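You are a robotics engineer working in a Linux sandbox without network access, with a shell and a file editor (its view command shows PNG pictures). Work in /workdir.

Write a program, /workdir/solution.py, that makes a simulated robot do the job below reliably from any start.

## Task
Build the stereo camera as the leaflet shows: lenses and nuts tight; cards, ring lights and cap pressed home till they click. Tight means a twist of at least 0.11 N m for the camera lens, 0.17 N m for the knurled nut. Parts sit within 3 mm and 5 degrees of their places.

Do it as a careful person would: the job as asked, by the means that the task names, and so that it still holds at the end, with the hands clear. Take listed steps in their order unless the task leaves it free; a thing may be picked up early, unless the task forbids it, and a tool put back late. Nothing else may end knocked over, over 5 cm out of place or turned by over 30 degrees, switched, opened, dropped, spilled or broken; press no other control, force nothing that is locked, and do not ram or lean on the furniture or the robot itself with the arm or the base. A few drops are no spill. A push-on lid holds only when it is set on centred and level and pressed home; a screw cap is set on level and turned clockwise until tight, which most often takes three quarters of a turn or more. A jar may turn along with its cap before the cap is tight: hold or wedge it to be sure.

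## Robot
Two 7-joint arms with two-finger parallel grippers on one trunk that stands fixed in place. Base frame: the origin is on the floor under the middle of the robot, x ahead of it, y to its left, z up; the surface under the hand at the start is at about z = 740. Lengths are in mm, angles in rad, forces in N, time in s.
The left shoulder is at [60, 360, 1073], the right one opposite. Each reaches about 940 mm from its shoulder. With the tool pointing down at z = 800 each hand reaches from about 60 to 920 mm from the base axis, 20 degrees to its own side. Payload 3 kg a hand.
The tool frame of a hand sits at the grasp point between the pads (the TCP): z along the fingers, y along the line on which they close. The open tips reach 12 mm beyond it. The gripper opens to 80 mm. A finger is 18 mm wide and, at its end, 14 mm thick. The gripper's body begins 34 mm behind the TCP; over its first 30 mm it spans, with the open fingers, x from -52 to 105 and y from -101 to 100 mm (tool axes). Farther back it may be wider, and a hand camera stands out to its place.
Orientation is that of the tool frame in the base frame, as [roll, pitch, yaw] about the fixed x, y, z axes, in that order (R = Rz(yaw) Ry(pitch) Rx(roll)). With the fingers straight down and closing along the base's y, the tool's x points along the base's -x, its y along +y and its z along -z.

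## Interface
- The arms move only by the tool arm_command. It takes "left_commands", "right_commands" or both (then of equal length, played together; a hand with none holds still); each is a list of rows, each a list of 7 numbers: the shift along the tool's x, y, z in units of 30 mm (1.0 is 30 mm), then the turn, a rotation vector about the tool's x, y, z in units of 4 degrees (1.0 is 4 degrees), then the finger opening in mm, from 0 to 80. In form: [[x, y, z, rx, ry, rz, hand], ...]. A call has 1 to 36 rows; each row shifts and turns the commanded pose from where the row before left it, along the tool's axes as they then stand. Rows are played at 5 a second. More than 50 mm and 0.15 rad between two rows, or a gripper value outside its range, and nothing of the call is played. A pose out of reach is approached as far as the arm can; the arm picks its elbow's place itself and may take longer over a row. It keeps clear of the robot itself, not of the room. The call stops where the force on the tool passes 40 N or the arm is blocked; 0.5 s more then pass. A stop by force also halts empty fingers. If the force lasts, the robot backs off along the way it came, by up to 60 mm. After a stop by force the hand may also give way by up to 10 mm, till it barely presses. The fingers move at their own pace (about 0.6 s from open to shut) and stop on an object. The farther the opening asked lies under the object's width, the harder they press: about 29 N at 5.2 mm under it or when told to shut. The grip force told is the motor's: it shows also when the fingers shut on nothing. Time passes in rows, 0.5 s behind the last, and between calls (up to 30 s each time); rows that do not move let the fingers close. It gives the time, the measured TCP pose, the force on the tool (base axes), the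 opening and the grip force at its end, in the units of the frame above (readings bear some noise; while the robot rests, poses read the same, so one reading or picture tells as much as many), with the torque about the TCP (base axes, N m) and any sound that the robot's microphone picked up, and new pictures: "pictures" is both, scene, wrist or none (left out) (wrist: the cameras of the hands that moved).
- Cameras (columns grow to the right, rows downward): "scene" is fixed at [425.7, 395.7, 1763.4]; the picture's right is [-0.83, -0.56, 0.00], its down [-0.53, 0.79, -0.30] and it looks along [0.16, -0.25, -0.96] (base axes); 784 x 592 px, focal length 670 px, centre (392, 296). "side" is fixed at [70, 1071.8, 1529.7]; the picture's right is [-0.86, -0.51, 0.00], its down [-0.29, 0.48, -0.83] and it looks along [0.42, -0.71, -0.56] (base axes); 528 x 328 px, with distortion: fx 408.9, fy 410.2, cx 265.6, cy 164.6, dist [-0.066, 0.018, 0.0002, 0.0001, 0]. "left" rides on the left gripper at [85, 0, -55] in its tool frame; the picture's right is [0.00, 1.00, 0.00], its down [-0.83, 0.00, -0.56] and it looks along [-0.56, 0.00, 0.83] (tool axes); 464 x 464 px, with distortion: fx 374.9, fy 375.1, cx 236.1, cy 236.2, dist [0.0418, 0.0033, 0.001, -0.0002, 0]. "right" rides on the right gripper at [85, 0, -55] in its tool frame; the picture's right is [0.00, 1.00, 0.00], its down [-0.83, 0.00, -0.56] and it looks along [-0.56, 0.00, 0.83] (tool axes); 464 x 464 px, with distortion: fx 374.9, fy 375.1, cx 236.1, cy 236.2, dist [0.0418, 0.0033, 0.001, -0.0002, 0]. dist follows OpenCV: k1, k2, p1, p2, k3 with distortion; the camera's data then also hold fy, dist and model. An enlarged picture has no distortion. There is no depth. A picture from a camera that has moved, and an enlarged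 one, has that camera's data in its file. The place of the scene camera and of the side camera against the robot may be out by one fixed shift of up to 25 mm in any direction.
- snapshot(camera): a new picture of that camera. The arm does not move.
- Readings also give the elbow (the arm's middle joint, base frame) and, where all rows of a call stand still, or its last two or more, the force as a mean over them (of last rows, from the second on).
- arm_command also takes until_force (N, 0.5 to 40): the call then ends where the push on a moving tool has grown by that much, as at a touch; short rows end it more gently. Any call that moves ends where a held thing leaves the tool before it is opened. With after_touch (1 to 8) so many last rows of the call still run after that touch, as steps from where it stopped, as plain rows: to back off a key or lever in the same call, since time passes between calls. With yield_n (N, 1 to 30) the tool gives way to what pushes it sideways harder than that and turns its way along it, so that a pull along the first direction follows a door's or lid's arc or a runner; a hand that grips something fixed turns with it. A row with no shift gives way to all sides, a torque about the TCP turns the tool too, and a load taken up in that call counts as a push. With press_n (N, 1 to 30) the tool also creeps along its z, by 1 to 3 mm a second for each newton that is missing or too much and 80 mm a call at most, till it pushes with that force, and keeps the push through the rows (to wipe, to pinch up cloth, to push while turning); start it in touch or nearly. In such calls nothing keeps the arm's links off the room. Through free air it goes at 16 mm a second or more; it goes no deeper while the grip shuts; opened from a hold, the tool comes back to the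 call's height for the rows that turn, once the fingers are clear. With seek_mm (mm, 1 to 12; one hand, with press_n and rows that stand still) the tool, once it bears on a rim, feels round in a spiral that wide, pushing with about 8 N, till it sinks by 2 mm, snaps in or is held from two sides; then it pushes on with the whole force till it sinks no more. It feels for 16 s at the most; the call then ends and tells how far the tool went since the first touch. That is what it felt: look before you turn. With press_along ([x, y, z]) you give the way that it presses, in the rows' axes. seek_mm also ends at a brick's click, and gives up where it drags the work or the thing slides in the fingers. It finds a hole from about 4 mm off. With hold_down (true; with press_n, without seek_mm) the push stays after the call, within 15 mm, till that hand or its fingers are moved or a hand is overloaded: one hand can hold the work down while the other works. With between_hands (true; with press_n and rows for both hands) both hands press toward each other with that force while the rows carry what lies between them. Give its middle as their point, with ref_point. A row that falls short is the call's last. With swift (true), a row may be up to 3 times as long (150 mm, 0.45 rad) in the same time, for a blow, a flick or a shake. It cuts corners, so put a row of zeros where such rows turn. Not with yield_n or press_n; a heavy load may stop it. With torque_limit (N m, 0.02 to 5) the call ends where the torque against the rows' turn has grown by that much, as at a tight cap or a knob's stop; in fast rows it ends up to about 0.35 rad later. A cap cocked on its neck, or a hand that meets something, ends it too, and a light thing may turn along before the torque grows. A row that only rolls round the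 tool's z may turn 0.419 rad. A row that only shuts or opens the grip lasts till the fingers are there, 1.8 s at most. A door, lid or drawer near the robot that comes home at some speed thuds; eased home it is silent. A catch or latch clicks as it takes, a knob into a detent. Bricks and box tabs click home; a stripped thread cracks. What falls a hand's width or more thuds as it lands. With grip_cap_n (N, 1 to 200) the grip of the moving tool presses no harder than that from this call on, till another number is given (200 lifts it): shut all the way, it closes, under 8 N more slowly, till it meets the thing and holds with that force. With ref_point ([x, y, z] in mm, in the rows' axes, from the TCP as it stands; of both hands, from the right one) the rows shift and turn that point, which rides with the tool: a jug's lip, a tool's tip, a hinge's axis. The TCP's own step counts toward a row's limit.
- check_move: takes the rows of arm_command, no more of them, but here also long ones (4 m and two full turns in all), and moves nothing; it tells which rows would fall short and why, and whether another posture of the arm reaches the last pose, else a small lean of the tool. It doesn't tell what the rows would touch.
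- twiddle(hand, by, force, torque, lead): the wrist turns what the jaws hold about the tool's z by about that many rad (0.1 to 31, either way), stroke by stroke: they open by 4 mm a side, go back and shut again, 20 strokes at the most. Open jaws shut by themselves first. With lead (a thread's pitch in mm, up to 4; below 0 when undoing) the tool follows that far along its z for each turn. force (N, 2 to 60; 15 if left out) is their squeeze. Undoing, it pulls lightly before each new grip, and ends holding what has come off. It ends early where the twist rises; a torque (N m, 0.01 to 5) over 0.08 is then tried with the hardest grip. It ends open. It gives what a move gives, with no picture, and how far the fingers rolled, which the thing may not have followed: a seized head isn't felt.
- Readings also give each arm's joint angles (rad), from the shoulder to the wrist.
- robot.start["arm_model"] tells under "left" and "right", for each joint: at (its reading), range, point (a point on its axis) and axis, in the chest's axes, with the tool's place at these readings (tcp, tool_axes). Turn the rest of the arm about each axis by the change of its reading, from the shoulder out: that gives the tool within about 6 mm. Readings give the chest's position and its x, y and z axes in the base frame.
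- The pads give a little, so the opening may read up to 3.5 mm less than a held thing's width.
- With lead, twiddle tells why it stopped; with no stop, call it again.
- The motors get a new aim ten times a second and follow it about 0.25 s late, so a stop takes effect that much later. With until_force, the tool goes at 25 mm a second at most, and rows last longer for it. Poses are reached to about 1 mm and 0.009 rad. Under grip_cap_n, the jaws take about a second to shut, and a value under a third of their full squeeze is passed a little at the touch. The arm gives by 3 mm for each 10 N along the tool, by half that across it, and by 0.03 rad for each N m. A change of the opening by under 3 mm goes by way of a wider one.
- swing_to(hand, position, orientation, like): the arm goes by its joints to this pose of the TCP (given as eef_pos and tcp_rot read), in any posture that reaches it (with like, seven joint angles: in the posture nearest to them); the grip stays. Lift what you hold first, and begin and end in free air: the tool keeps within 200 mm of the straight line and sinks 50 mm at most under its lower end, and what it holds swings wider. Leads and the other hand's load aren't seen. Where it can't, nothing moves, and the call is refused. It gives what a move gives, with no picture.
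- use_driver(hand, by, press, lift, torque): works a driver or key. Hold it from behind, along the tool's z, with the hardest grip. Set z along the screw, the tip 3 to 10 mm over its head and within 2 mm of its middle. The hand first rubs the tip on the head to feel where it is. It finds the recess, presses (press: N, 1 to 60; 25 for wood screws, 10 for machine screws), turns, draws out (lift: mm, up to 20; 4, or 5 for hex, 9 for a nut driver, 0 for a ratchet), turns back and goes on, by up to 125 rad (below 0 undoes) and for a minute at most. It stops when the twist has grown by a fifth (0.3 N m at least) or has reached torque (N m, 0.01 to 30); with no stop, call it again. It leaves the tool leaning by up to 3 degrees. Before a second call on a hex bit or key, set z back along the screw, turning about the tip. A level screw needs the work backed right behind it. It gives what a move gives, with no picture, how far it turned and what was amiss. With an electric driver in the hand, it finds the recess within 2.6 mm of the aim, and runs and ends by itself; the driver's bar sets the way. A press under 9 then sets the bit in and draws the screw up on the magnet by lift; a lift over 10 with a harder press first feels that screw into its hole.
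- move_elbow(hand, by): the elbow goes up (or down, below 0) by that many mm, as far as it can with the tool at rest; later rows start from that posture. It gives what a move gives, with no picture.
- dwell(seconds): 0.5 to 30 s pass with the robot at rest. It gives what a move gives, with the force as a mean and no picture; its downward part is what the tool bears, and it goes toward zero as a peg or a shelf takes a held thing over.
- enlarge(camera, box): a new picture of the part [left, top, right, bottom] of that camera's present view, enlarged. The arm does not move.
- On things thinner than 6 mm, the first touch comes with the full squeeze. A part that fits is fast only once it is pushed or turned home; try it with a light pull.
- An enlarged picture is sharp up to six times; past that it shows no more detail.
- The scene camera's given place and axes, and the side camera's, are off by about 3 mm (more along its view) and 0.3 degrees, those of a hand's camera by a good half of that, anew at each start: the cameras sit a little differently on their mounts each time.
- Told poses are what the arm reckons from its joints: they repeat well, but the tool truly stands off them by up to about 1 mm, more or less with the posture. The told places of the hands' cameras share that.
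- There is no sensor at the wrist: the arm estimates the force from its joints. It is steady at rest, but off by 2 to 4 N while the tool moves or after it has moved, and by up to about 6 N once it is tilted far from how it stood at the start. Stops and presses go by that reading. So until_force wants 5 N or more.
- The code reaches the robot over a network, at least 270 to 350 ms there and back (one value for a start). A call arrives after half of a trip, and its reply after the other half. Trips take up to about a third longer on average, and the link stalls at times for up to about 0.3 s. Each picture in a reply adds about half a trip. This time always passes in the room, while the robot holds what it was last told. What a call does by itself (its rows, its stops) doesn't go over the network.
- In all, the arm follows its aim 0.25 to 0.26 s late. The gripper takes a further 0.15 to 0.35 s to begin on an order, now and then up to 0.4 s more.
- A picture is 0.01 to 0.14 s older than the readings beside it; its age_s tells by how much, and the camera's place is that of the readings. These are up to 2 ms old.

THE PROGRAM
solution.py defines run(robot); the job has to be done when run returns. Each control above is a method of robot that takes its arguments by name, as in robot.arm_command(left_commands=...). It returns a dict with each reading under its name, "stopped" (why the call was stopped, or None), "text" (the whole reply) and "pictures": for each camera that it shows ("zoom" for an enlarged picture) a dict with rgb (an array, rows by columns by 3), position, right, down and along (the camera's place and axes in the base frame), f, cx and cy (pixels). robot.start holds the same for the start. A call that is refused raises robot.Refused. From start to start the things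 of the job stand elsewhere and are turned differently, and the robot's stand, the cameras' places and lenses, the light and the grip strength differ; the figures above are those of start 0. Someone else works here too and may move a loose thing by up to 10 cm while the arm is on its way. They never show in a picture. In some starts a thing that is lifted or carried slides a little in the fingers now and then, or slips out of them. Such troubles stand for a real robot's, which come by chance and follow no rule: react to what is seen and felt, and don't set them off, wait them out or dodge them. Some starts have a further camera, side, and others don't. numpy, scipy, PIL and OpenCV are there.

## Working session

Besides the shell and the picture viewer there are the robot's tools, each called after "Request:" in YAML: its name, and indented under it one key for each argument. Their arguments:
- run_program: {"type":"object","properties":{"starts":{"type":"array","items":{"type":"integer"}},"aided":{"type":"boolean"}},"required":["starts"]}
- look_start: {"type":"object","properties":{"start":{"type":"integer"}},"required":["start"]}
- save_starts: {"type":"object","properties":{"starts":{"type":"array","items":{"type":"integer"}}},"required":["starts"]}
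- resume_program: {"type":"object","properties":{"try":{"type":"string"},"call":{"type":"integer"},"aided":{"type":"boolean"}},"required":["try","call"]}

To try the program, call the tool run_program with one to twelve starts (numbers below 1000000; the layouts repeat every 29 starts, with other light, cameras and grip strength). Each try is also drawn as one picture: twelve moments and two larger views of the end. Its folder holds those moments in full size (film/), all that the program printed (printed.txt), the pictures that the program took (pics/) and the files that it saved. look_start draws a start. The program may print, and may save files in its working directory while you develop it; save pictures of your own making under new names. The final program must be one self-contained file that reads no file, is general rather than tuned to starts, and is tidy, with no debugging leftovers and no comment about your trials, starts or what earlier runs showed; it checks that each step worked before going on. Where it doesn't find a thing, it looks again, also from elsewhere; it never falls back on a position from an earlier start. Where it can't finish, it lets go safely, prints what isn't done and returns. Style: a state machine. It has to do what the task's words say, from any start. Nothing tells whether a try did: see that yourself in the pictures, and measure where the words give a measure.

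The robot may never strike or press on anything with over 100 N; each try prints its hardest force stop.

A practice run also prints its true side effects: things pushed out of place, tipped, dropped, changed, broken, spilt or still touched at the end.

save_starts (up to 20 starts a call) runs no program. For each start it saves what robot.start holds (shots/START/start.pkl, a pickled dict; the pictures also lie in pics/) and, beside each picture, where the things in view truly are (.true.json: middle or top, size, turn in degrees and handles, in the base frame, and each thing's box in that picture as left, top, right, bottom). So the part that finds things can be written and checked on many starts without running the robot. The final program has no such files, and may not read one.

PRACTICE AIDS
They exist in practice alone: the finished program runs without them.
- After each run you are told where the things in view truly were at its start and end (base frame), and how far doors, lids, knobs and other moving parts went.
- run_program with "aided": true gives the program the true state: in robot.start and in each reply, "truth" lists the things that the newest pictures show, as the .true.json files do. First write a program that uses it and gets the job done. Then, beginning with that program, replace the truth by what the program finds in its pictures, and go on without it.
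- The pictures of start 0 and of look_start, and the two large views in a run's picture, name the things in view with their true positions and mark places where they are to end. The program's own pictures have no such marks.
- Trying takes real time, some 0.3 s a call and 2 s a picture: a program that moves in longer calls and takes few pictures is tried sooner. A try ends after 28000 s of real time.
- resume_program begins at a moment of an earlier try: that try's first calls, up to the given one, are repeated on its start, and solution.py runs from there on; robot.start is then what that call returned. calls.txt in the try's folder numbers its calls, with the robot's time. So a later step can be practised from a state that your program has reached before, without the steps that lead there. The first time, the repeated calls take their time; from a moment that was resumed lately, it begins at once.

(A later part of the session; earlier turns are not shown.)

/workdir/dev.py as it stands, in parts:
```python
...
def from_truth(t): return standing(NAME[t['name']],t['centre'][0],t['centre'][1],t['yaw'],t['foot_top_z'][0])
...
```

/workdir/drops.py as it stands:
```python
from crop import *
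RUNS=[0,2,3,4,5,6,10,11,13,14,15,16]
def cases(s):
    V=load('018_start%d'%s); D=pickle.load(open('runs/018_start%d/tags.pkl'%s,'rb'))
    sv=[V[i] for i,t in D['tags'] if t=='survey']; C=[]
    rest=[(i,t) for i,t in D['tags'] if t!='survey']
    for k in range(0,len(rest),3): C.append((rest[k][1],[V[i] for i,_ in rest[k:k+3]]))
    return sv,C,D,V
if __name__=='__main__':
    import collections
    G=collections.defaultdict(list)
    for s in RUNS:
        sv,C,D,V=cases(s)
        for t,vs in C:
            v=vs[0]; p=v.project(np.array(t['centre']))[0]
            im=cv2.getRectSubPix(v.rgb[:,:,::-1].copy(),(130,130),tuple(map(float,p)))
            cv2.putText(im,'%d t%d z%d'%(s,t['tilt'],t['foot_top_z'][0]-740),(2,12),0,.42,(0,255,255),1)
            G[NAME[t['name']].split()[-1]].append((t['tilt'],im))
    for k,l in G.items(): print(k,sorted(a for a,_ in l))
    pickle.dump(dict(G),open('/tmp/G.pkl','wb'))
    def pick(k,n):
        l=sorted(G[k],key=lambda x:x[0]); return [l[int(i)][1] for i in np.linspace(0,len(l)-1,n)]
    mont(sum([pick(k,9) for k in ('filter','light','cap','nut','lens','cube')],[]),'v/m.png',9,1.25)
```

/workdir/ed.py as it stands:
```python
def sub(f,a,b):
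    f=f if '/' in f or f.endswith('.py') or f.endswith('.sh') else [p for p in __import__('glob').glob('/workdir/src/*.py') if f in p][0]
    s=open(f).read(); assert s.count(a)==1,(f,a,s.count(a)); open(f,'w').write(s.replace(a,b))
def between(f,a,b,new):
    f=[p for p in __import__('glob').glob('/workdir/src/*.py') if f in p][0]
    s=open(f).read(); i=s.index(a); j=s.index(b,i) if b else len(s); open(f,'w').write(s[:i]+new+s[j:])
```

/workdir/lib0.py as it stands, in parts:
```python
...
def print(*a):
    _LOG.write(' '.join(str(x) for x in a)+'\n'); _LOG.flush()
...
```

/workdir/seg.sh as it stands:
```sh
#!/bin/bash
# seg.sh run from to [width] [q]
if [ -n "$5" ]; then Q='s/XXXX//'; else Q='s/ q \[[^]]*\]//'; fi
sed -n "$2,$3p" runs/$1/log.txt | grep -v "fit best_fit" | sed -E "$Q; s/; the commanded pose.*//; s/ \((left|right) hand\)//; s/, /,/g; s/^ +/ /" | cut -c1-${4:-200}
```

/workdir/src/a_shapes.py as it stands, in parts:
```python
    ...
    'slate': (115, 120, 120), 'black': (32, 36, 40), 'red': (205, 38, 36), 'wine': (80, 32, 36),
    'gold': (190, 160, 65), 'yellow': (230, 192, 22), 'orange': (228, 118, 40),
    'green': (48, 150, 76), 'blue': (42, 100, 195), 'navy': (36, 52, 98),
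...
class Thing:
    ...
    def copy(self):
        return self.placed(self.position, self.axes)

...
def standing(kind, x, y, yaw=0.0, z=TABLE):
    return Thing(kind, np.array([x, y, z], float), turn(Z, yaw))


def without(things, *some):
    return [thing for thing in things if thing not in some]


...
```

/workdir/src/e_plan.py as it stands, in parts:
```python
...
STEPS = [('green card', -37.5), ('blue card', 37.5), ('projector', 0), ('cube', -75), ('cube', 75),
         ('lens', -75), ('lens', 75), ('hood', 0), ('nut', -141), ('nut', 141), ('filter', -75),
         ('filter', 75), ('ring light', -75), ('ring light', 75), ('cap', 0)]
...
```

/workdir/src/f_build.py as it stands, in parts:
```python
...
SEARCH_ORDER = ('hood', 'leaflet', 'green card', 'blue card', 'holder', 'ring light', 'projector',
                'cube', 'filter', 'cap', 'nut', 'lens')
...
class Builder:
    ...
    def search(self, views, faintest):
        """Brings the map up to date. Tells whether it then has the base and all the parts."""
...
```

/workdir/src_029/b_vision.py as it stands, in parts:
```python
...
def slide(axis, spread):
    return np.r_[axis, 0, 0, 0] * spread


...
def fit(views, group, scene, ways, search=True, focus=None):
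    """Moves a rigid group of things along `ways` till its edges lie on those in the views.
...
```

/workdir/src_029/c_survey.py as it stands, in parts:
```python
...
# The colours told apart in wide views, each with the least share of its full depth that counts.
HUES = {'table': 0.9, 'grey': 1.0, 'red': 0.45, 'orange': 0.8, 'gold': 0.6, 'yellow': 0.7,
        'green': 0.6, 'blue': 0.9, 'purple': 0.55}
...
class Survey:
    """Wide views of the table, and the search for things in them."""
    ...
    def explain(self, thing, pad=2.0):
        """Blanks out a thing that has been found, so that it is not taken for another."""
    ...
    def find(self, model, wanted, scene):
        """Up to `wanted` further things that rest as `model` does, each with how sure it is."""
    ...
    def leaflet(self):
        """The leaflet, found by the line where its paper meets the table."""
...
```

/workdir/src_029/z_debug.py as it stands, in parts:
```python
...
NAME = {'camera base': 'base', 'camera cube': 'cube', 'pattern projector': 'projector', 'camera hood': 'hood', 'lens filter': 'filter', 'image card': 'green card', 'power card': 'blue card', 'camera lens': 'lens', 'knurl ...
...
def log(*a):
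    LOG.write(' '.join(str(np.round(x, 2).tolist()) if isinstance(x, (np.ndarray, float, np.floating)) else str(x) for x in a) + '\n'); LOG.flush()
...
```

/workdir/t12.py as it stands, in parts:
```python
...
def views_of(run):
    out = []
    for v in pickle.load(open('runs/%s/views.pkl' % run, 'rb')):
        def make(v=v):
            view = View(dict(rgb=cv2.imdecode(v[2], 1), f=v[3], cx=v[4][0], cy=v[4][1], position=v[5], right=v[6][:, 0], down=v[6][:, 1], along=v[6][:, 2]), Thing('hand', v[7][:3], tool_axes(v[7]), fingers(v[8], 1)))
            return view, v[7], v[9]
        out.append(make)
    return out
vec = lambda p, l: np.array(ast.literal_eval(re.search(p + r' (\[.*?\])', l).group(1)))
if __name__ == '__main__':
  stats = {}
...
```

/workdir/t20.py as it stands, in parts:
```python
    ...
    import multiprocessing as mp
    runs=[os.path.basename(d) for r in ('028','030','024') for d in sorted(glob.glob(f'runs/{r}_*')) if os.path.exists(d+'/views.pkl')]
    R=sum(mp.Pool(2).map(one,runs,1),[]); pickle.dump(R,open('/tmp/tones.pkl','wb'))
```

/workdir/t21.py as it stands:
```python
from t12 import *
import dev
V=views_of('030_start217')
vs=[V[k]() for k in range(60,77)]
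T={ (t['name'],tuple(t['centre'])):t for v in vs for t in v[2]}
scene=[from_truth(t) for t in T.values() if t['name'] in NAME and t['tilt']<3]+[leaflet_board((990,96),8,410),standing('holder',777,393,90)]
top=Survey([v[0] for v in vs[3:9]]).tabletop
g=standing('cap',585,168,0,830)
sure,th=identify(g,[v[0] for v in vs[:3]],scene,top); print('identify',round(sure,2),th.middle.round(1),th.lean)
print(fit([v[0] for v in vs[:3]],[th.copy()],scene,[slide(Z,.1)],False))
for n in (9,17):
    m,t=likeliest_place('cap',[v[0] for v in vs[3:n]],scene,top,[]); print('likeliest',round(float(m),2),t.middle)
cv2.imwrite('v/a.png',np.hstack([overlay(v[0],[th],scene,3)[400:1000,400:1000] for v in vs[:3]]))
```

```bash
cd /workdir && export OMP_NUM_THREADS=1; cat > t22.py <<'E'
"""first survey and last look of logged runs"""
from t12 import *
import os
COUNT=Counter(k for k,_ in STEPS); COUNT['base']=1
def one(run):
    V=views_of(run); vs=[V[k]() for k in range(6)]
    T={(t['name'],tuple(t['centre'])):t for v in vs for t in v[2] if t['name'] in NAME}; T=[from_truth(t) for t in T.values()]
    S=Survey([v[0] for v in vs]); scene=[]; out=[]
    for k in ('base',)+SEARCH_ORDER:
        if k=='leaflet':
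            L=S.leaflet()
            if L: S.explain(L,4.0)
            continue
        if k=='holder':
            H=standing('holder',*np.mean([t.position[:2] for t in T if 'card' in t.kind],0),90); S.explain(H,4.0); scene.append(H); continue
        F=S.find(standing(k,0,0,0,745 if 'card' in k else 740),COUNT[k],scene)
        for sure,t in F:
            e=min(np.linalg.norm(u.position-t.position) for u in T if u.kind==k); out.append((k,sure if e<8 else -sure,run))
            if sure>.28: scene.append(t); S.explain(t)
        out+=[(k,0,run)]*(COUNT[k]-len(F))
    v,p,T=V[-1](); th=[from_truth(t) for t in T if t['name'] in NAME]; cap=[t for t in th if t.kind=='cap']
    if cap and cap[0].position[2]>829 and p[2]<930:
        c=cap[0].copy(); out.append(('cap home',fit([v],[c],without(th,cap[0]),[slide(Z,3),slide(X,1),slide(Y,1)])[0],run))
    return out
if __name__=='__main__':
    import multiprocessing as mp
    runs=[os.path.basename(d) for r in sys.argv[1:] for d in sorted(glob.glob(f'runs/{r}_*')) if os.path.exists(d+'/views.pkl')]
    R=sum(mp.Pool(2).map(one,runs,1),[])
    for k in sorted({r[0] for r in R}):
        a=sorted((round(r[1],2),r[2][-3:]) for r in R if r[0]==k); print('%-11s n%3d med %.2f'%(k,len(a),a[len(a)//2][0]),' '.join('%.2f(%s)'%x for x in a[:4]))
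E
timeout 280 python t22.py 028 030; python - <<'E'
from ed import *
sub('a_shapes',"'yellow': (230, 192, 22), 'orange': (228, 118, 40)","'yellow': (230, 186, 34), 'orange': (228, 102, 30)")
sub('c_survey',"'orange': 0.8, 'gold': 0.6, 'yellow': 0.7,","'orange': 0.7, 'gold': 0.6, 'yellow': 0.85,")
E
python t21.py; timeout 280 python t22.py 028 030
```

```text
base        n 24 med 0.99 0.93(186) 0.94(174) 0.94(186) 0.96(177)
blue card   n 24 med 0.86 0.78(184) 0.80(178) 0.80(186) 0.80(192)
cap         n 24 med 1.00 0.60(186) 0.61(186) 0.72(184) 0.88(192)
cap home    n 22 med 0.20 0.07(186) 0.11(177) 0.11(178) 0.12(180)
cube        n 48 med 0.91 0.68(184) 0.69(217) 0.71(186) 0.71(186)
filter      n 48 med 0.95 0.82(218) 0.87(175) 0.87(177) 0.88(178)
green card  n 24 med 0.84 0.68(186) 0.69(186) 0.73(212) 0.77(174)
hood        n 24 med 0.92 0.84(186) 0.85(184) 0.85(186) 0.86(218)
lens        n 48 med 0.68 -0.27(177) 0.35(191) 0.35(218) 0.40(177)
nut         n 48 med 0.96 0.77(186) 0.82(186) 0.84(217) 0.85(205)
projector   n 24 med 0.91 0.41(222) 0.58(175) 0.73(191) 0.77(177)
ring light  n 48 med 0.96 0.63(175) 0.82(180) 0.83(180) 0.86(191)
identify 0.76 [580.8 174.7 841.8] 19.014452239711822
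(np.float64(0.751856839154812), 187)
likeliest 0.27 [580.  168.  843.4]
likeliest 0.54 [580.  172.  843.4]
base        n 24 med 0.99 0.93(186) 0.94(174) 0.94(186) 0.96(177)
blue card   n 24 med 0.86 0.78(184) 0.80(178) 0.80(186) 0.80(192)
cap         n 24 med 1.00 0.61(186) 0.61(186) 0.72(184) 0.90(176)
cap home    n 22 med 0.69 0.42(218) 0.61(180) 0.62(191) 0.63(180)
cube        n 48 med 0.91 0.68(184) 0.69(217) 0.71(186) 0.71(186)
filter      n 48 med 0.95 0.82(218) 0.87(175) 0.87(177) 0.88(178)
green card  n 24 med 0.84 0.68(186) 0.69(186) 0.73(212) 0.77(174)
hood        n 24 med 0.92 0.85(184) 0.85(186) 0.85(186) 0.86(218)
lens        n 48 med 0.68 -0.27(177) 0.35(191) 0.35(218) 0.40(177)
nut         n 48 med 0.96 0.77(186) 0.82(186) 0.84(217) 0.85(205)
projector   n 24 med 0.91 0.41(222) 0.58(175) 0.73(191) 0.77(177)
ring light  n 48 med 0.96 0.63(175) 0.82(180) 0.83(180) 0.86(191)
```

```bash
cd /workdir && export OMP_NUM_THREADS=1; (timeout 280 python t7.py | tail -16 ); python - <<'E'
import glob,re,collections,numpy as np
C=collections.defaultdict(list)
for f in glob.glob('/workdir/runs/0[23][80]_*/log.txt'):
    for l in open(f):
        m=re.search(r'fit (inspect|approach) (.*?) 1 score (\S+) n (\d+)',l)
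        if m: C[m.group(1),m.group(2)].append(float(m.group(3)))
for k in sorted(C): print(k,len(C[k]),np.percentile(C[k],[0,5,25,50]).round(2))
E
./seg.sh 030_start208 775 794 200
```

```text
0 hood true [793.0, 308.0, 782.0] 0 got [792.  308.9 784.3] 0 sure 0.83 BAD
3 lens true [604.0, -48.0, 755.0] 180 got [636.5 -30.4 755.7] 180 sure 0.76 BAD
14 cube true [520.0, 423.0, 759.0] 0 got [511.8 375.1 754.8] 90 sure 0.70 BAD
blue card   n  7 bad 0 sure min 0.69 med 0.85 err med 1.1 max 2.0 t 1.8
cap         n 10 bad 0 sure min 0.75 med 0.97 err med 1.0 max 1.4 t 1.3
cube        n 19 bad 1 sure min 0.70 med 0.82 err med 1.1 max 48.8 t 1.5
filter      n 23 bad 0 sure min 0.75 med 0.92 err med 0.6 max 2.0 t 1.3
green card  n  9 bad 0 sure min 0.74 med 0.81 err med 0.7 max 1.6 t 1.7
hood        n  7 bad 1 sure min 0.76 med 0.84 err med 1.1 max 2.6 t 3.2
lens        n 17 bad 1 sure min 0.51 med 0.83 err med 0.9 max 37.0 t 1.3
nut         n 18 bad 0 sure min 0.60 med 0.78 err med 1.1 max 1.6 t 1.3
projector   n 10 bad 0 sure min 0.72 med 0.85 err med 1.0 max 1.8 t 1.4
ring light  n 23 bad 0 sure min 0.73 med 0.95 err med 0.8 max 1.6 t 1.5
('approach', 'base') 2 [0.92 0.92 0.92 0.92]
('approach', 'blue card') 24 [0.92 0.94 0.98 0.98]
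('approach', 'cap') 23 [0.83 0.85 0.93 0.98]
('approach', 'cube') 57 [0.33 0.76 0.88 0.92]
('approach', 'filter') 56 [0.75 0.84 0.87 0.9 ]
('approach', 'green card') 24 [0.96 0.97 0.98 0.99]
('approach', 'hood') 44 [0.12 0.58 0.72 0.78]
('approach', 'lens') 60 [0.   0.74 0.89 0.95]
('approach', 'nut') 80 [0.65 0.74 0.85 0.88]
('approach', 'projector') 27 [0.67 0.74 0.92 0.97]
('approach', 'ring light') 50 [0.84 0.88 0.94 0.96]
('inspect', 'blue card') 24 [0.8  0.84 0.89 0.9 ]
('inspect', 'cap') 23 [0.07 0.09 0.15 0.2 ]
('inspect', 'cube') 48 [0.82 0.84 0.89 0.93]
('inspect', 'filter') 46 [0.92 0.93 0.95 0.97]
('inspect', 'green card') 24 [0.82 0.83 0.87 0.88]
('inspect', 'hood') 24 [0.64 0.7  0.74 0.8 ]
('inspect', 'lens') 48 [0.49 0.52 0.6  0.72]
('inspect', 'nut') 48 [0.55 0.74 0.83 0.88]
('inspect', 'projector') 24 [0.86 0.86 0.88 0.9 ]
('inspect', 'ring light') 46 [0.76 0.9  0.95 0.97]
 fit locate_assembly base 14 score 0.93 n 122 moved [-0.01,-0.11,0.17] [0.0,0.0,0.01] at [638.49,45.93,740.17] 81.5 truth [639.0,47.0,752.0] yaw 81.0 tilt 0 foot 740.0
 fit locate_assembly hood 1 score 0.93 n 93 moved [-0.08,-0.06,0.0] [0.0,0.0,0.02] at [638.42,45.69,752.17] 81.7 truth [639.0,46.0,794.0] yaw -98.0 tilt 0 foot 752.0
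== set_down 1043.0 13
 . 376 1045.6 r 2  [649.6,119.7,874.9] F [-0.2,0.3,0.3] Tz 0.1 w 53.4 19.4 
 . 377 1046.9 r 1  [648.5,119.2,875.0] F [0.0,0.3,0.8] Tz 0.04 w 53.1 38.8 
 . 378 1048.5 r 4 {'until': 9} [648.7,119.6,856.6] F [0.5,1.8,1.2] Tz -0.05 w 53.1 39.2 
 . 379 1051.3 r 10 {'until': 6} [649.5,119.9,845.3] F [0.8,0.7,0.4] Tz 0.0 w 53.1 38.9 ['heard: snap',"stopped in row 10: force
== fasten 1051.3 13
 . 380 1053.2 r 5 {'until': 18} [649.6,119.9,845.3] F [-3.4,-3.1,12.6] Tz 0.02 w 53.1 39.0 
== inspect 1053.2 13
 . 381 1056.8 r 9  [648.7,121.6,906.6] F [-0.9,1.1,0.1] Tz -0.03 w 61.1 0.0 
 look 78 [648.7,121.6,906.6,81.51,0.23,-0.03]
 fit locate_assembly base 14 score 0.90 n 57 moved [0.07,0.03,0.24] [0.0,0.0,0.07] at [638.57,45.95,740.24] 81.9 truth [639.0,47.0,752.0] yaw 81.0 tilt 0 foot 740.0
!! inspect Setback the base is not where it was 
== recover 1056.8 13
```

```bash
cd /workdir && cat build.sh && wc -l src/*
```

```text
#!/bin/bash
# build.sh [debug] [extra file]
cd /workdir
cat src/[a-y]_*.py > solution.py
if [ "$1" = debug ]; then
  echo "STATES_TO_LOG = [n for n in 'survey calibrate choose examine sight approach grasp carry set_down put_down fasten start_thread spin ratchet tighten push_home inspect tick_off recover finish'.split() if hasattr(Builder, n)]" >> solution.py
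  cat src/z_debug.py >> solution.py
  [ -n "$2" ] && cat $2 >> solution.py
fi
python -m py_compile solution.py && wc -l solution.py
   269 src/a_shapes.py
   249 src/b_vision.py
   201 src/c_survey.py
   211 src/c_tumbled.py
   229 src/d_arm.py
   558 src/e_plan.py
   622 src/f_build.py
    77 src/z_debug.py
  2416 total
```

```bash
cd /workdir && cat src/f_build.py
```

```text
# ---------------------------------------------------------------------------------------------
# The state machine
# ---------------------------------------------------------------------------------------------

SEARCH_ORDER = ('hood', 'leaflet', 'green card', 'blue card', 'holder', 'ring light', 'projector',
                'cube', 'filter', 'cap', 'nut', 'lens')
HOLDER_FLOOR = TABLE + 5
CLEAR_HEIGHT = TABLE + 92       # above any loose part
SEATED = 2.2                    # how far from home a part may be seen and count as there
MOST_SETBACKS, MOST_CHOICES = 16, 50    # for one step

# Where to try a card's slot, along and across it.
TAPS = [(1.6, 0), (-1.6, 0), (0, 1.4), (0, -1.4), (1.6, 1.4), (-1.6, -1.4), (1.6, -1.4),
        (-1.6, 1.4), (3.2, 0), (-3.2, 0)]

# Where the hands look from, as [x, y, z, yaw, tilt]: first from the robot's side, then from others.
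FIRST_VIEWS = {
    'left': [(620, 480, 1150, 0, 20), (740, 300, 1100, 0, 0), (620, 180, 1150, 0, 20)],
    'right': [(620, -340, 1150, 0, 20), (740, -160, 1100, 0, 0), (620, -100, 1150, 0, 20)],
}
OTHER_VIEWS = {
    'left': [(720, 620, 1060, 30, 15), (790, 380, 1060, -90, 15), (770, 160, 1060, -90, 15),
             (520, 200, 1060, -90, 25)],
    'right': [(720, -400, 1060, -30, 15), (790, -300, 1060, 90, 15), (770, -130, 1060, 90, 15),
              (520, -150, 1060, 90, 25)],
}


class Builder:
    """Works through the leaflet. Each state is a method that returns the next one."""

    def __init__(self, robot):
        self.robot = robot
        self.arms = [Arm(robot, 'left'), Arm(robot, 'right')]
        self.base, self.mounted, self.loose, self.fixtures = None, [], [], {}
        self.tabletop, self.mirages = None, []
        self.move, self.stale = None, False
        self.begin_step()

    def begin_step(self):
        self.setbacks, self.choices, self.failed = 0, 0, []
        self.watchful, self.fastened = True, False

    def run(self):
        state = self.survey
        while state and self.setbacks <= MOST_SETBACKS + 3:
            try:
                state = state()
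            except (Setback, self.robot.Refused, ValueError) as trouble:
                print(f'Setback: {trouble}')
                self.setbacks += 1
                state = self.recover
        for kind, _ in STEPS[len(self.mounted):]:
            print(f'Not done: {kind}')

    @property
    def assembly(self):
        return [self.base] + self.mounted if self.base else []

    @property
    def scene(self):
        return self.assembly + self.loose + list(self.fixtures.values())

    @property
    def missing(self):
        """The kinds of the parts that are still to be fitted and are not on the map."""
        wanted = Counter(kind for kind, _ in STEPS[len(self.mounted):])
        return list((wanted - Counter(thing.kind for thing in self.loose)).elements())

    def seat(self):
        """Where the part of the present step belongs, judged from the part that takes it."""
        kind, along = step = STEPS[len(self.mounted)]
        seat = nominal_seat(self.base, step)
        host = self.host(seat)
        seat.position[:2] = host.to_room([0 if host.kind == 'cube' else along, 0, 0])[:2]
        return seat

    def host(self, seat):
        return min((thing for thing in self.assembly if thing.kind == SEATINGS[seat.kind].host),
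                   key=lambda thing: np.linalg.norm(thing.position - seat.position))

    # ----- Getting about -----

    def clear_height(self, arm, poses):
        """The least height of the TCP at which hand and load clear everything at these poses."""
        load = [arm.load.outline(10.0)] if arm.load else []
        points = np.vstack([BODY_POINTS, finger_points(round(arm.opening))] + load)
        poses = np.array([at_height(pose, 0) for pose in poses])
        height = (24 if arm.load else 16) - Ground(self.scene).headroom(poses, points, 18).min()
        if arm.load and self.move.is_on_the_spot:
            return height
        return max(height, CLEAR_HEIGHT - TABLE - BARE_TABLE.headroom(poses, points, 2).min())

    def travel(self, arm, goal):
        """Takes a hand over everything to a pose, or as far down toward it as is clear."""
        for other in self.arms:
            if other is not arm or arm.winding.max() > WOUND and not arm.load:
                self.park(other)
        self.cross(arm, goal)

    def cross(self, arm, goal):
        pace, goal = LADEN if arm.load else SWIFT, np.array(goal, float)
        goal = arm.drawn_in([at_height(goal, max(goal[2], self.clear_height(arm, [goal])))])[0]
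        start, change = arm.pose, goal - arm.pose
        count = 1 + int(max(np.linalg.norm(change[:2]) / pace[0],
                            np.linalg.norm(change[3:]) / pace[1]))
        first = at_height(start, max(start[2], min(goal[2], CLEAR_HEIGHT)))
        path = np.linspace(first, goal, 3 * count + 1)
        path[:, 2] = np.maximum(path[:, 2], self.clear_height(arm, arm.drawn_in(path)))
        if path[0, 2] > start[2] + 1:
            arm.to_height(path[0, 2], LADEN if arm.load else STEADY).wait()
        for pose in arm.drawn_in(path[3::3]):
            arm.to(pose, (1.4 * pace[0], pace[1] + 0.1))
        if path[-1, 2] > goal[2] + 1:
            arm.wait().to(goal, STEADY)
        arm.wait().play(swift=pace is SWIFT)
        if np.abs(arm.measured - goal).max() > 3:
            arm.to(goal).wait().play()
        if np.abs(arm.measured - goal).max() > 6:
            self.failed.append((arm, goal))
            raise OutOfReach(f'the {arm.side} arm fell short')

    def park(self, arm):
        rest = np.array([420, 570 * arm.sign, FREE_AIR, 0, 0, 0])
        if np.abs(arm.pose - rest).max() > 10:
            with suppress(Setback):
                self.cross(arm, rest)
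        if np.abs(arm.pose - rest).max() > 10 or (arm.winding > [WOUND, 0.75, 0.75]).any():
            arm.unwind(rest)

    # ----- Looking -----

    def look_from(self, arm, pose):
        """A picture from a pose, or from as near to it as the arm gets."""
        with suppress(OutOfReach):
            self.travel(arm, pose)
        return arm.look()

    def observe(self, arm):
        """Takes a picture, and notes if it shows something near the hand that is not on the map."""
        view = arm.look()
        if self.watchful:
            survey = Survey([view])
            for thing in self.scene + ([arm.held] if arm.load else []):
                survey.explain(thing, 10.0)
            strange = survey.share(set(HUES) - {'table', 'blue'}, TABLE + 10) > 0.8
            near = np.linalg.norm(GRID - arm.pose[:2], axis=2) < 220
            strange = (strange & near & self.tabletop).astype(np.uint8)
            self.stale |= bool(cv2.erode(strange, np.ones((4, 4), np.uint8)).any())
        return view

    def locate_assembly(self, view, seat, load=()):
        """Fits what is built so far, above all around a seat."""
        level = slide(Z, TABLE - self.base.position[2])
        rest = without(self.scene, *self.assembly) + list(load)
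        trials = [(level, on_table(self.base, 4, 1), 0), (level, on_table(self.base, 10, 3), 0.05)]
        _, group = best_fit([view], self.assembly, rest, trials, seat.position)
        ways = on_table(self.base, 1, 0.5) + [slide(Z, 0.7)]
        score, count = fit([view], group, rest, ways, False, seat.position)
        if score < 0.35 or count < 60:
            raise Setback('the base is not where it was')
        self.base, *self.mounted = group
        host = self.host(seat)
        if host is not self.base:
            ways = [slide(X, 0.4), slide(Y, 0.4), swivel(Z, 0.2)]
            fit([view], [host], self.assembly + rest, ways, False, seat.position)

    def measure_load(self, arm, view):
        """Fits the held part, to learn how it lies in the fingers, in which it may have slid."""
        part, (along, across, _) = arm.held, turn(Z, arm.pose[3]).T
        lever = part.position - arm.measured[:3]

        def trial(drop, swing, sideways, upward, degrees, handicap):
            twist = slide(turn(across, swing) @ lever - lever - drop * Z, 1) + swivel(across, swing)
            ways = [slide(along, sideways), slide(Z, upward), swivel(across, degrees),
                    slide(across, 0.7)]
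            return twist, ways + ([] if part.looks_round else [swivel(Z, 0.5)]), handicap

        trials = [trial(0, 0, 0.8, 0.4, 0.3, 0), trial(0, 0, 2, 0.7, 2, 0.1)]
        for drop in np.arange(6, min(part.corners()[:, 2].max() - arm.pose[2] + 18, 27), 9):
            trials += [trial(drop, 0, 1, 2.5, 3, 0.15), trial(drop, 0, 4, 2.5, 6, 0.25)]
        if self.move.retries:
            trials += [trial(0, swing, 2, 2, 3, 0.15) for swing in (-18, -9, 9, 18)]
        score, (part,) = best_fit([view], [part], self.scene, trials)
        if score > 0.3:
            rise = part.position[2] - arm.held.position[2]
            part.position[2] -= rise * (0 < rise < 3)   # the arm knows heights better than that
            arm.load = in_tool(part, arm.measured)

    def search(self, views, faintest):
        """Brings the map up to date. Tells whether it then has the base and all the parts."""
        survey = Survey(views)
        self.tabletop = survey.tabletop if self.tabletop is None else self.tabletop
        if not self.find_assembly(survey):
            return False
        for thing in self.assembly:
            survey.explain(thing)
        self.loose = [thing for thing in self.loose
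                      if thing.certainty == GUESSED or survey.still_shows(thing, self.scene)]
        for thing in self.loose:
            survey.explain(thing)
        for kind in SEARCH_ORDER:
            (self.find_standing if kind in SEATINGS else self.find_fixture)(survey, kind)
        for kind in self.missing:
            if kind == self.seat().kind or sum(mirage.kind == kind for mirage in self.mirages) < 2:
                merit, guess = likeliest_place(kind, views, self.scene, self.tabletop, self.mirages)
                self.loose += [guess] if merit > faintest else []
        return not self.missing

    def find_assembly(self, survey):
        """Looks for what is built so far, both where it was and where its colours show."""
        anchor = next((thing for thing in self.mounted if thing.kind == 'hood'), self.base)
        model = (standing(anchor.kind, 0, 0, 0, anchor.position[2]) if anchor
                 else standing('base', 0, 0))
        found = [thing for sure, thing in survey.find(model, 1, []) if sure > 0.4]
        if not self.mounted:
            self.base = found[0] if found else self.base
            return bool(found)
        views = {survey.best_view(thing, self.loose) for thing in [anchor] + found}
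        twists = [np.r_[(thing.position - anchor.position)[:2], 0, 0, 0, 0]
                  + swivel(Z, wrap(thing.yaw - anchor.yaw, SYMMETRY[anchor.kind]))
                  for thing in [anchor] + found]
        score, group = best_fit(list(views), self.assembly, [],
                                [(twist, on_table(anchor, 5, 2), 0) for twist in twists])
        if score > 0.35:
            self.base, *self.mounted = group
        return score > 0.35

    def find_standing(self, survey, kind):
        """Looks for missing parts that stand. Once one may have fallen, that is only a guess."""
        model = standing(kind, 0, 0, 0, HOLDER_FLOOR if 'card' in kind else TABLE)
        for sure, thing in survey.find(model, self.missing.count(kind), self.scene):
            if sure * credit(thing.middle, kind, self.mirages) > (0.5 if self.move else 0.28):
                thing.certainty = GUESSED if self.move else PRESUMED
                self.loose.append(thing)
                survey.explain(thing)

    def find_fixture(self, survey, kind):
        """Notes the leaflet, or the holder that the cards stand in."""
        cards = [thing.position[:2] for thing in self.loose if 'card' in thing.kind]
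        if kind not in self.fixtures:
            if kind == 'leaflet' and (board := survey.leaflet()):
                self.fixtures[kind] = board
            gap = cards[1] - cards[0] if len(cards) == 2 else np.zeros(2)
            if kind == 'holder' and 45 < np.linalg.norm(gap) < 75:
                yaw = np.degrees(np.arctan2(gap[1], gap[0]))
                self.fixtures[kind] = standing(kind, *np.mean(cards, 0), yaw)
        if kind in self.fixtures:
            survey.explain(self.fixtures[kind], 4.0)

    def strike_off(self, thing):
        self.loose.remove(thing)
        self.mirages.append(thing)
        raise Setback(f'the {thing.kind} is not where it was thought to be')

    # ----- States that find out what to do -----

    def survey(self):
        views = []
        for places, faintest in ((FIRST_VIEWS, 0.3), (OTHER_VIEWS, 0.02)):
            views += [self.look_from(arm, [*place, 0])
                      for arm in self.arms for place in places[arm.side]]
            if self.search(views, faintest):
                break
        self.stale = False
        if not self.base:
            raise Setback('the base is nowhere to be seen')
        return self.calibrate

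    def calibrate(self):
        """Each hand looks at the base from three sides to learn how its camera sits."""
        for arm in self.arms[::-1]:
            if arm.mount is None:
                place, bearing = self.base.position[:2], arm.bearing(self.base.position)
                views = [self.look_from(arm, [*place, 900, bearing + twist, 0, 0])
                         for twist in (0, 80, -80)]
                mount, score, misfit = calibrate(views, self.base, self.scene)
                if score < 0.3 or misfit > 0.9:
                    raise Setback('the base is not where it was')
                arm.mount = mount
        return self.choose

    def choose(self):
        self.choices += 1
        if len(self.mounted) == len(STEPS) or self.choices > MOST_CHOICES:
            return self.finish
        if self.stale:
            self.watchful = False
            return self.survey
        if any(thing.certainty == GUESSED for thing in self.loose):
            return self.examine
        planner = Planner(self.arms, self.loose, without(self.scene, *self.loose), self.tabletop,
                          self.failed)
        move = planner.next_move(self.base, self.seat(), not self.mounted)
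        if not move:
            raise Setback(f'there is no way to fetch a {self.seat().kind}')
        self.move = move
        return self.sight if move.is_step and move.part.kind == 'hood' else self.approach

    def examine(self):
        """Looks at a part from three sides to tell how it lies."""
        guess = next(thing for thing in self.loose if thing.certainty == GUESSED)
        arm = min(self.arms, key=lambda arm: np.linalg.norm(arm.shoulder - guess.middle))
        is_far = np.linalg.norm((arm.shoulder - guess.middle)[:2]) > 760
        middle, spread = (0, 55) if is_far else (np.mean(arm.twist_range), 115)
        twists = middle + np.array([spread, 0, -spread]) + (0, 25, -25)[self.setbacks % 3]
        size = np.linalg.norm(guess.bounds.half)
        offset = [min(20 - 0.6 * size, 0), 0, 50 + 1.3 * size]
        views = [self.look_from(arm, [*guess.middle + turn(Z, yaw) @ offset, yaw, 0, 0])
                 for yaw in arm.bearing(guess.middle) + twists]
        seat = self.seat()
        if seat.distance(guess.middle[None])[0] < 20 and guess.kind != 'hood':
            self.locate_assembly(views[1], seat)
        sure, part = identify(guess, views, without(self.scene, guess), self.tabletop)
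        seat = self.seat()
        if sure < (0.35 if has_entered(part, seat) else 0.5):
            self.strike_off(guess)
        self.loose.remove(guess)
        if has_entered(part, seat):
            is_fast = self.fastened or part.kind not in THREADS and not SEATINGS[part.kind].clicks
            if is_fast and part.position[2] - seat.position[2] < SEATED:
                return self.tick_off
            part = seat.placed([*seat.position[:2], part.position[2]], seat.axes)
        part.certainty = EXAMINED
        self.loose.append(part)
        return self.choose

    # ----- States that move a part -----

    def sight(self):
        """The hood hides the base from the hand that holds it, so that hand looks beforehand."""
        arm = self.move.arm
        self.travel(arm, at_height(self.move.place, 900))
        self.locate_assembly(self.observe(arm), self.move.target)
        self.move.target = self.seat()
        return self.approach

    def approach(self):
        """Looks at the part from just above it, and takes aim."""
        move, arm, is_long = self.move, self.move.arm, self.move.part.is_long
        arm.opening = min(move.width + (LOOSE if move.is_resumed else WIDE), 80)
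        self.travel(arm, [*move.pick[:2], move.pick[2] + (90 if is_long else 60), move.pick[3],
                          max(move.pick[4], -26), move.pick[5]])
        view, part = self.observe(arm), move.part.copy()
        score, count = fit([view], [part], without(self.scene, move.part),
                           on_table(part, 4, 2 if is_long else 5))
        if score < 0.25 and move.part.certainty == PRESUMED:
            self.strike_off(move.part)
        if score < (0.55 if move.part.certainty == PRESUMED else 0.3) or count < 25:
            self.failed.append((arm, move.pick))
            move.part.certainty = GUESSED
        if self.stale or move.part.certainty == GUESSED:
            return self.choose
        swing = Rotation.from_matrix(part.axes @ move.part.axes.T).as_rotvec(degrees=True)[2]
        move.pick = turned_about(move.pick, move.part.middle, swing)
        move.pick[:3] += part.middle - move.part.middle
        move.part.position, move.part.axes = part.position, part.axes
        for pose in [move.pick] + ([move.place] if abs(move.place[4]) > 28 else []):
            if not arm.reaches([at_height(pose, arm.pose[2]), pose]):
                self.failed.append((arm, pose))
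                return self.choose
        return self.grasp

    def grasp(self):
        move, arm = self.move, self.move.arm
        short = move.pick - slide(tool_axes(move.pick)[:, 2], 7 * move.part.is_long)
        arm.to_over(short, move.part.corners()[:, 2].max() + 20 - short[2])
        arm.to(short, GUARDED).to(move.pick, GUARDED)
        is_stopped = arm.play(until_force=10) and arm.pose[2] > move.pick[2] + 2
        if not is_stopped:
            arm.grip(move.width + move.squeeze).wait().play(grip_cap_n=200)
        if is_stopped or not arm.grips(move.width):
            self.failed.append((arm, move.pick))
            move.part.certainty = GUESSED
            raise Setback(f'the fingers did not get hold of the {move.part.kind}')
        arm.load, self.fastened = in_tool(move.part, at_height(move.pick, arm.measured[2])), False
        self.loose = without(self.loose, move.part)
        self.base = None if move.part is self.base else self.base
        if move.is_resumed:
            return self.fasten
        arm.to_height(arm.pose[2] + 14, (7, 2))
        return self.carry

    def carry(self):
        move, arm = self.move, self.move.arm
        self.travel(arm, move.place)
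        self.check_hold(arm)
        if not move.is_tumble:
            view = self.observe(arm)
            self.measure_load(arm, view)
            if move.is_step and arm.load.kind != 'hood':
                self.locate_assembly(view, move.target, [arm.held])
                move.target = self.seat()
        return self.set_down

    def check_hold(self, arm):
        if not arm.grips(self.move.width):
            raise Setback(f'the {self.move.part.kind} has left the fingers')

    def set_down(self):
        """Lowers the part by touch, and feels for the opening if it lands on the rim."""
        move, arm = self.move, self.move.arm
        kind = move.part.kind
        is_slotted = move.is_step or 'card' in kind and not move.is_tumble
        seating = SEATINGS[kind] if is_slotted else Seating(0, 0, 9)
        goal = move.place.copy() if move.is_tumble else arm.pose_for(move.target, move.place)
        if move.is_step:
            goal[2] += TABLE - self.base.position[2] + (kind in THREADS and THREADS[kind].travel)
        arm.clicked = False
        arm.to_over(goal, 70 if kind == 'hood' else seating.depth + 24)
        if is_slotted:
            arm.grip(move.width + FIRM).play()
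        if not arm.to(at_height(goal, goal[2] + seating.depth + 6), GUARDED).play(until_force=9):
            arm.to(at_height(arm.pose + goal - arm.measured, arm.pose[2] - 2), CREEP)

        def is_in():
            return arm.clicked or arm.measured[2] - goal[2] < seating.entered

        for force in (6, 12):
            arm.to_height(goal[2] - 0.3 * force - 3, CREEP).play(until_force=force)
            if is_in():
                break
        if is_slotted and not is_in():
            self.feel_for_opening(arm, is_in)
        self.check_hold(arm)
        if not is_in():
            raise Setback(f'the {kind} does not go in')
        return self.fasten if move.is_step else self.put_down

    def feel_for_opening(self, arm, is_in):
        """Seeks the opening for a part that has landed on its rim."""
        kind, centre = arm.load.kind, arm.pose
        if 'card' in kind:          # rubbing on the rim would swivel it in the fingers
            for tap in TAPS:
                above = centre + slide(turn(Z, centre[3]) @ [*tap, 3], 1)
                arm.to_height(above[2], CREEP).to(above, CREEP).wait()
                arm.to_height(centre[2] - 8, CREEP).play(until_force=7)
                if is_in():
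                    break
        elif kind in THREADS:       # a harder push would drag the base
            for phase in np.linspace(0, np.pi, 30):
                arm.to(centre + 2 * np.sin(phase) * slide(turn(Z, 458 * phase) @ X, 1))
            arm.wait(3).play(press_n=3)
        else:
            arm.wait(3).play(press_n=9, seek_mm=3)

    def let_go(self, part, certainty):
        """Takes a part off the hand's account and puts it on the map."""
        self.move.arm.load, part.certainty = None, certainty
        if part.kind == 'base':
            self.base = part
        else:
            self.loose.append(part)

    def open_hand(self):
        arm = self.move.arm
        arm.grip(max(self.move.width + LOOSE, arm.opening)).wait()
        arm.to_height(arm.pose[2] + 24, (8, 2))

    def put_down(self):
        move, arm = self.move, self.move.arm
        if move.is_tumble:
            self.let_go(move.target, GUESSED)
        else:
            held, floor = arm.held, move.target.position[2]
            self.let_go(standing(held.kind, *held.position[:2], held.yaw, floor), PRESUMED)
        self.open_hand()
        self.cross(arm, arm.pose)
        return self.choose

    # ----- States that fasten a part in its seat -----

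    def fasten(self):
        move, arm = self.move, self.move.arm
        if move.part.kind in THREADS:
            return self.start_thread
        home = arm.pose_for(move.target, arm.pose)[2]
        self.let_go(move.target, GUESSED)
        clicks = SEATINGS[move.part.kind].clicks
        if clicks or move.is_resumed:
            arm.grip(move.width + FIRM).to_height(home - 8, CREEP).play(until_force=18)
        self.open_hand()
        return self.push_home if clicks and not arm.clicked else self.inspect

    def push_home(self):
        """Presses on a part with the fingertips, where the grip was too weak to make it click."""
        move, arm = self.move, self.move.arm
        tip = tool_axes(move.place) @ [-9 * np.sign(round(move.place[4])), 0, 12]
        top = at_height(move.target.position, move.target.corners()[:, 2].max())
        touch = np.r_[top - tip, move.place[3:]]
        above = at_height(touch, touch[2] + 23)
        arm.to_height(above[2]).grip(move.width - 24).to(above).play()
        self.fastened = arm.to_height(touch[2] - 14, CREEP).play(until_force=30)
        arm.to(above, (8, 2))
        return self.inspect

    def start_thread(self):
        """Turns the part under a light push, swaying a little so that it finds the thread."""
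        move, arm = self.move, self.move.arm
        thread, start, centre = THREADS[move.part.kind], arm.pose, arm.held.position
        for index, angle in enumerate(np.linspace(0, thread.stroke, 7)[1:]):
            sway = slide([np.cos(2.2 * index), np.sin(2.2 * index), 0], 0.8 * (index < 5))
            arm.to(turned_about(start, centre, -angle) + sway, (5, 8))
        arm.play(press_n=4)
        self.check_hold(arm)
        move.target.position[:2] = arm.held.position[:2]
        self.let_go(move.target, GUESSED)
        move.place = GRIPS[move.part.kind][0].pose(move.target, move.place[3], thread.tilt)
        move.place[2] += thread.travel - 1
        arm.grip(move.width + LOOSE).to(screwed(move.place, thread.stroke)).play()
        return self.ratchet if thread.tilt else self.spin

    def spin(self):
        """Screws a part home with the wrist alone."""
        arm, thread = self.move.arm, THREADS[self.move.part.kind]
        for _ in range(3):
            if arm.twiddle(by=12, force=15, torque=thread.torque, lead=thread.pitch):
                self.fastened = True
                self.open_hand()
                return self.inspect
        raise Setback(f'the {self.move.part.kind} does not get tight')

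    def ratchet(self):
        """Runs a part down its thread in short strokes of a leaning hand, which clears the hood."""
        move, arm, thread = self.move, self.move.arm, THREADS[self.move.part.kind]
        turns = (move.part.position[2] - move.target.position[2] if move.is_resumed
                 else thread.travel) / thread.pitch
        for _ in range(int(360 * turns / thread.stroke / 3)):
            for _ in range(3):
                arm.grip(move.width + LOOSE).to(move.place, STROKE).grip(move.width + GENTLE)
                arm.to(screwed(move.place, thread.stroke), STROKE).wait()
            arm.play(swift=True)
            self.check_hold(arm)
        return self.tighten

    def tighten(self):
        """Goes on in firm strokes that begin slowly, till two of them have met the full twist.

        In some postures the arm does not feel the twist. A part whose height was measured before
        it was taken up again has then had two turns to spare, and the pads have slipped on it.
        """
        move, arm, thread = self.move, self.move.arm, THREADS[self.move.part.kind]
        place, met = at_height(move.place, move.place[2] - 3), 0
        for _ in range(11):
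            arm.grip(move.width + LOOSE).to(place, STROKE).wait().play(swift=True)
            arm.grip(0).wait().play(grip_cap_n=31)
            self.check_hold(arm)
            is_tight = arm.to(screwed(place, 21), CREEP).wait().play(torque_limit=thread.torque)
            arm.to(screwed(place, 36 if is_tight else thread.stroke), GUARDED).wait().play()
            met += is_tight
            if met == 2:
                break
        if met < 2 and not move.is_resumed:
            raise Setback(f'the {move.part.kind} does not get tight')
        self.fastened = True
        self.open_hand()
        return self.inspect

    def inspect(self):
        """Looks whether the part sits where it should. If in doubt, it is left to be examined."""
        move, arm = self.move, self.move.arm
        self.cross(arm, [*move.place[:2], move.place[2] + (95 if move.part.kind == 'hood' else 60),
                         move.place[3], max(move.place[4], -26), 0])
        view = self.observe(arm)
        if move.part.kind != 'hood':
            self.locate_assembly(view, move.target)
        part, across = self.seat(), turn(Z, arm.pose[3])[:, 1]
        ways = [slide(Z, 3), slide(across, 1)]
        score, _ = fit([view], [part], without(self.scene, move.target), ways)
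        is_seen_home = score > 0.5 and abs(part.position[2] - self.seat().position[2]) < SEATED
        if not is_seen_home and not (SEATINGS[part.kind].clicks and arm.clicked):
            return self.choose
        self.loose.remove(move.target)
        return self.tick_off

    def tick_off(self):
        self.mounted.append(self.seat())
        self.mirages = []
        self.begin_step()
        return self.choose

    # ----- States for when something goes wrong, and for the end -----

    def recover(self):
        """Tries again with what is still held, or puts it back and looks the table over."""
        move = self.move
        for arm in self.arms:
            arm.rows = []
            arm.take_bearings()
            if arm.load and arm.grips(move.width):
                if self.setbacks > MOST_SETBACKS:
                    return self.finish
                is_futile = arm.had_mishap or arm.load.kind == 'hood'
                move.retries = max(move.retries + 1, MOST_RETRIES * is_futile)
                if move.retries == MOST_RETRIES:
                    self.failed.append((arm, move.place))
                    self.move, self.stale = move.undone(), True
                arm.to_height(arm.pose[2] + 15, (5, 2))
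                if arm.winding.max() > WOUND:
                    arm.unwind(arm.pose)
                return self.carry
            arm.load = None
            if arm.opening < arm.reading('grip_width') + 4:
                arm.grip(arm.reading('grip_width') + LOOSE).wait()
            arm.to_height(max(arm.pose[2], self.clear_height(arm, [arm.pose])), (15, 2)).play()
        return self.survey if self.setbacks <= MOST_SETBACKS else self.finish

    def finish(self):
        """Sets down whatever is still held, and takes both hands clear."""
        for arm in self.arms:
            if arm.load:
                arm.to_height(TABLE, GUARDED).play(until_force=8)
                self.let_go(arm.held, GUESSED)
                self.open_hand()
        for arm in self.arms:
            self.park(arm)


def run(robot):
    Builder(robot).run()
```

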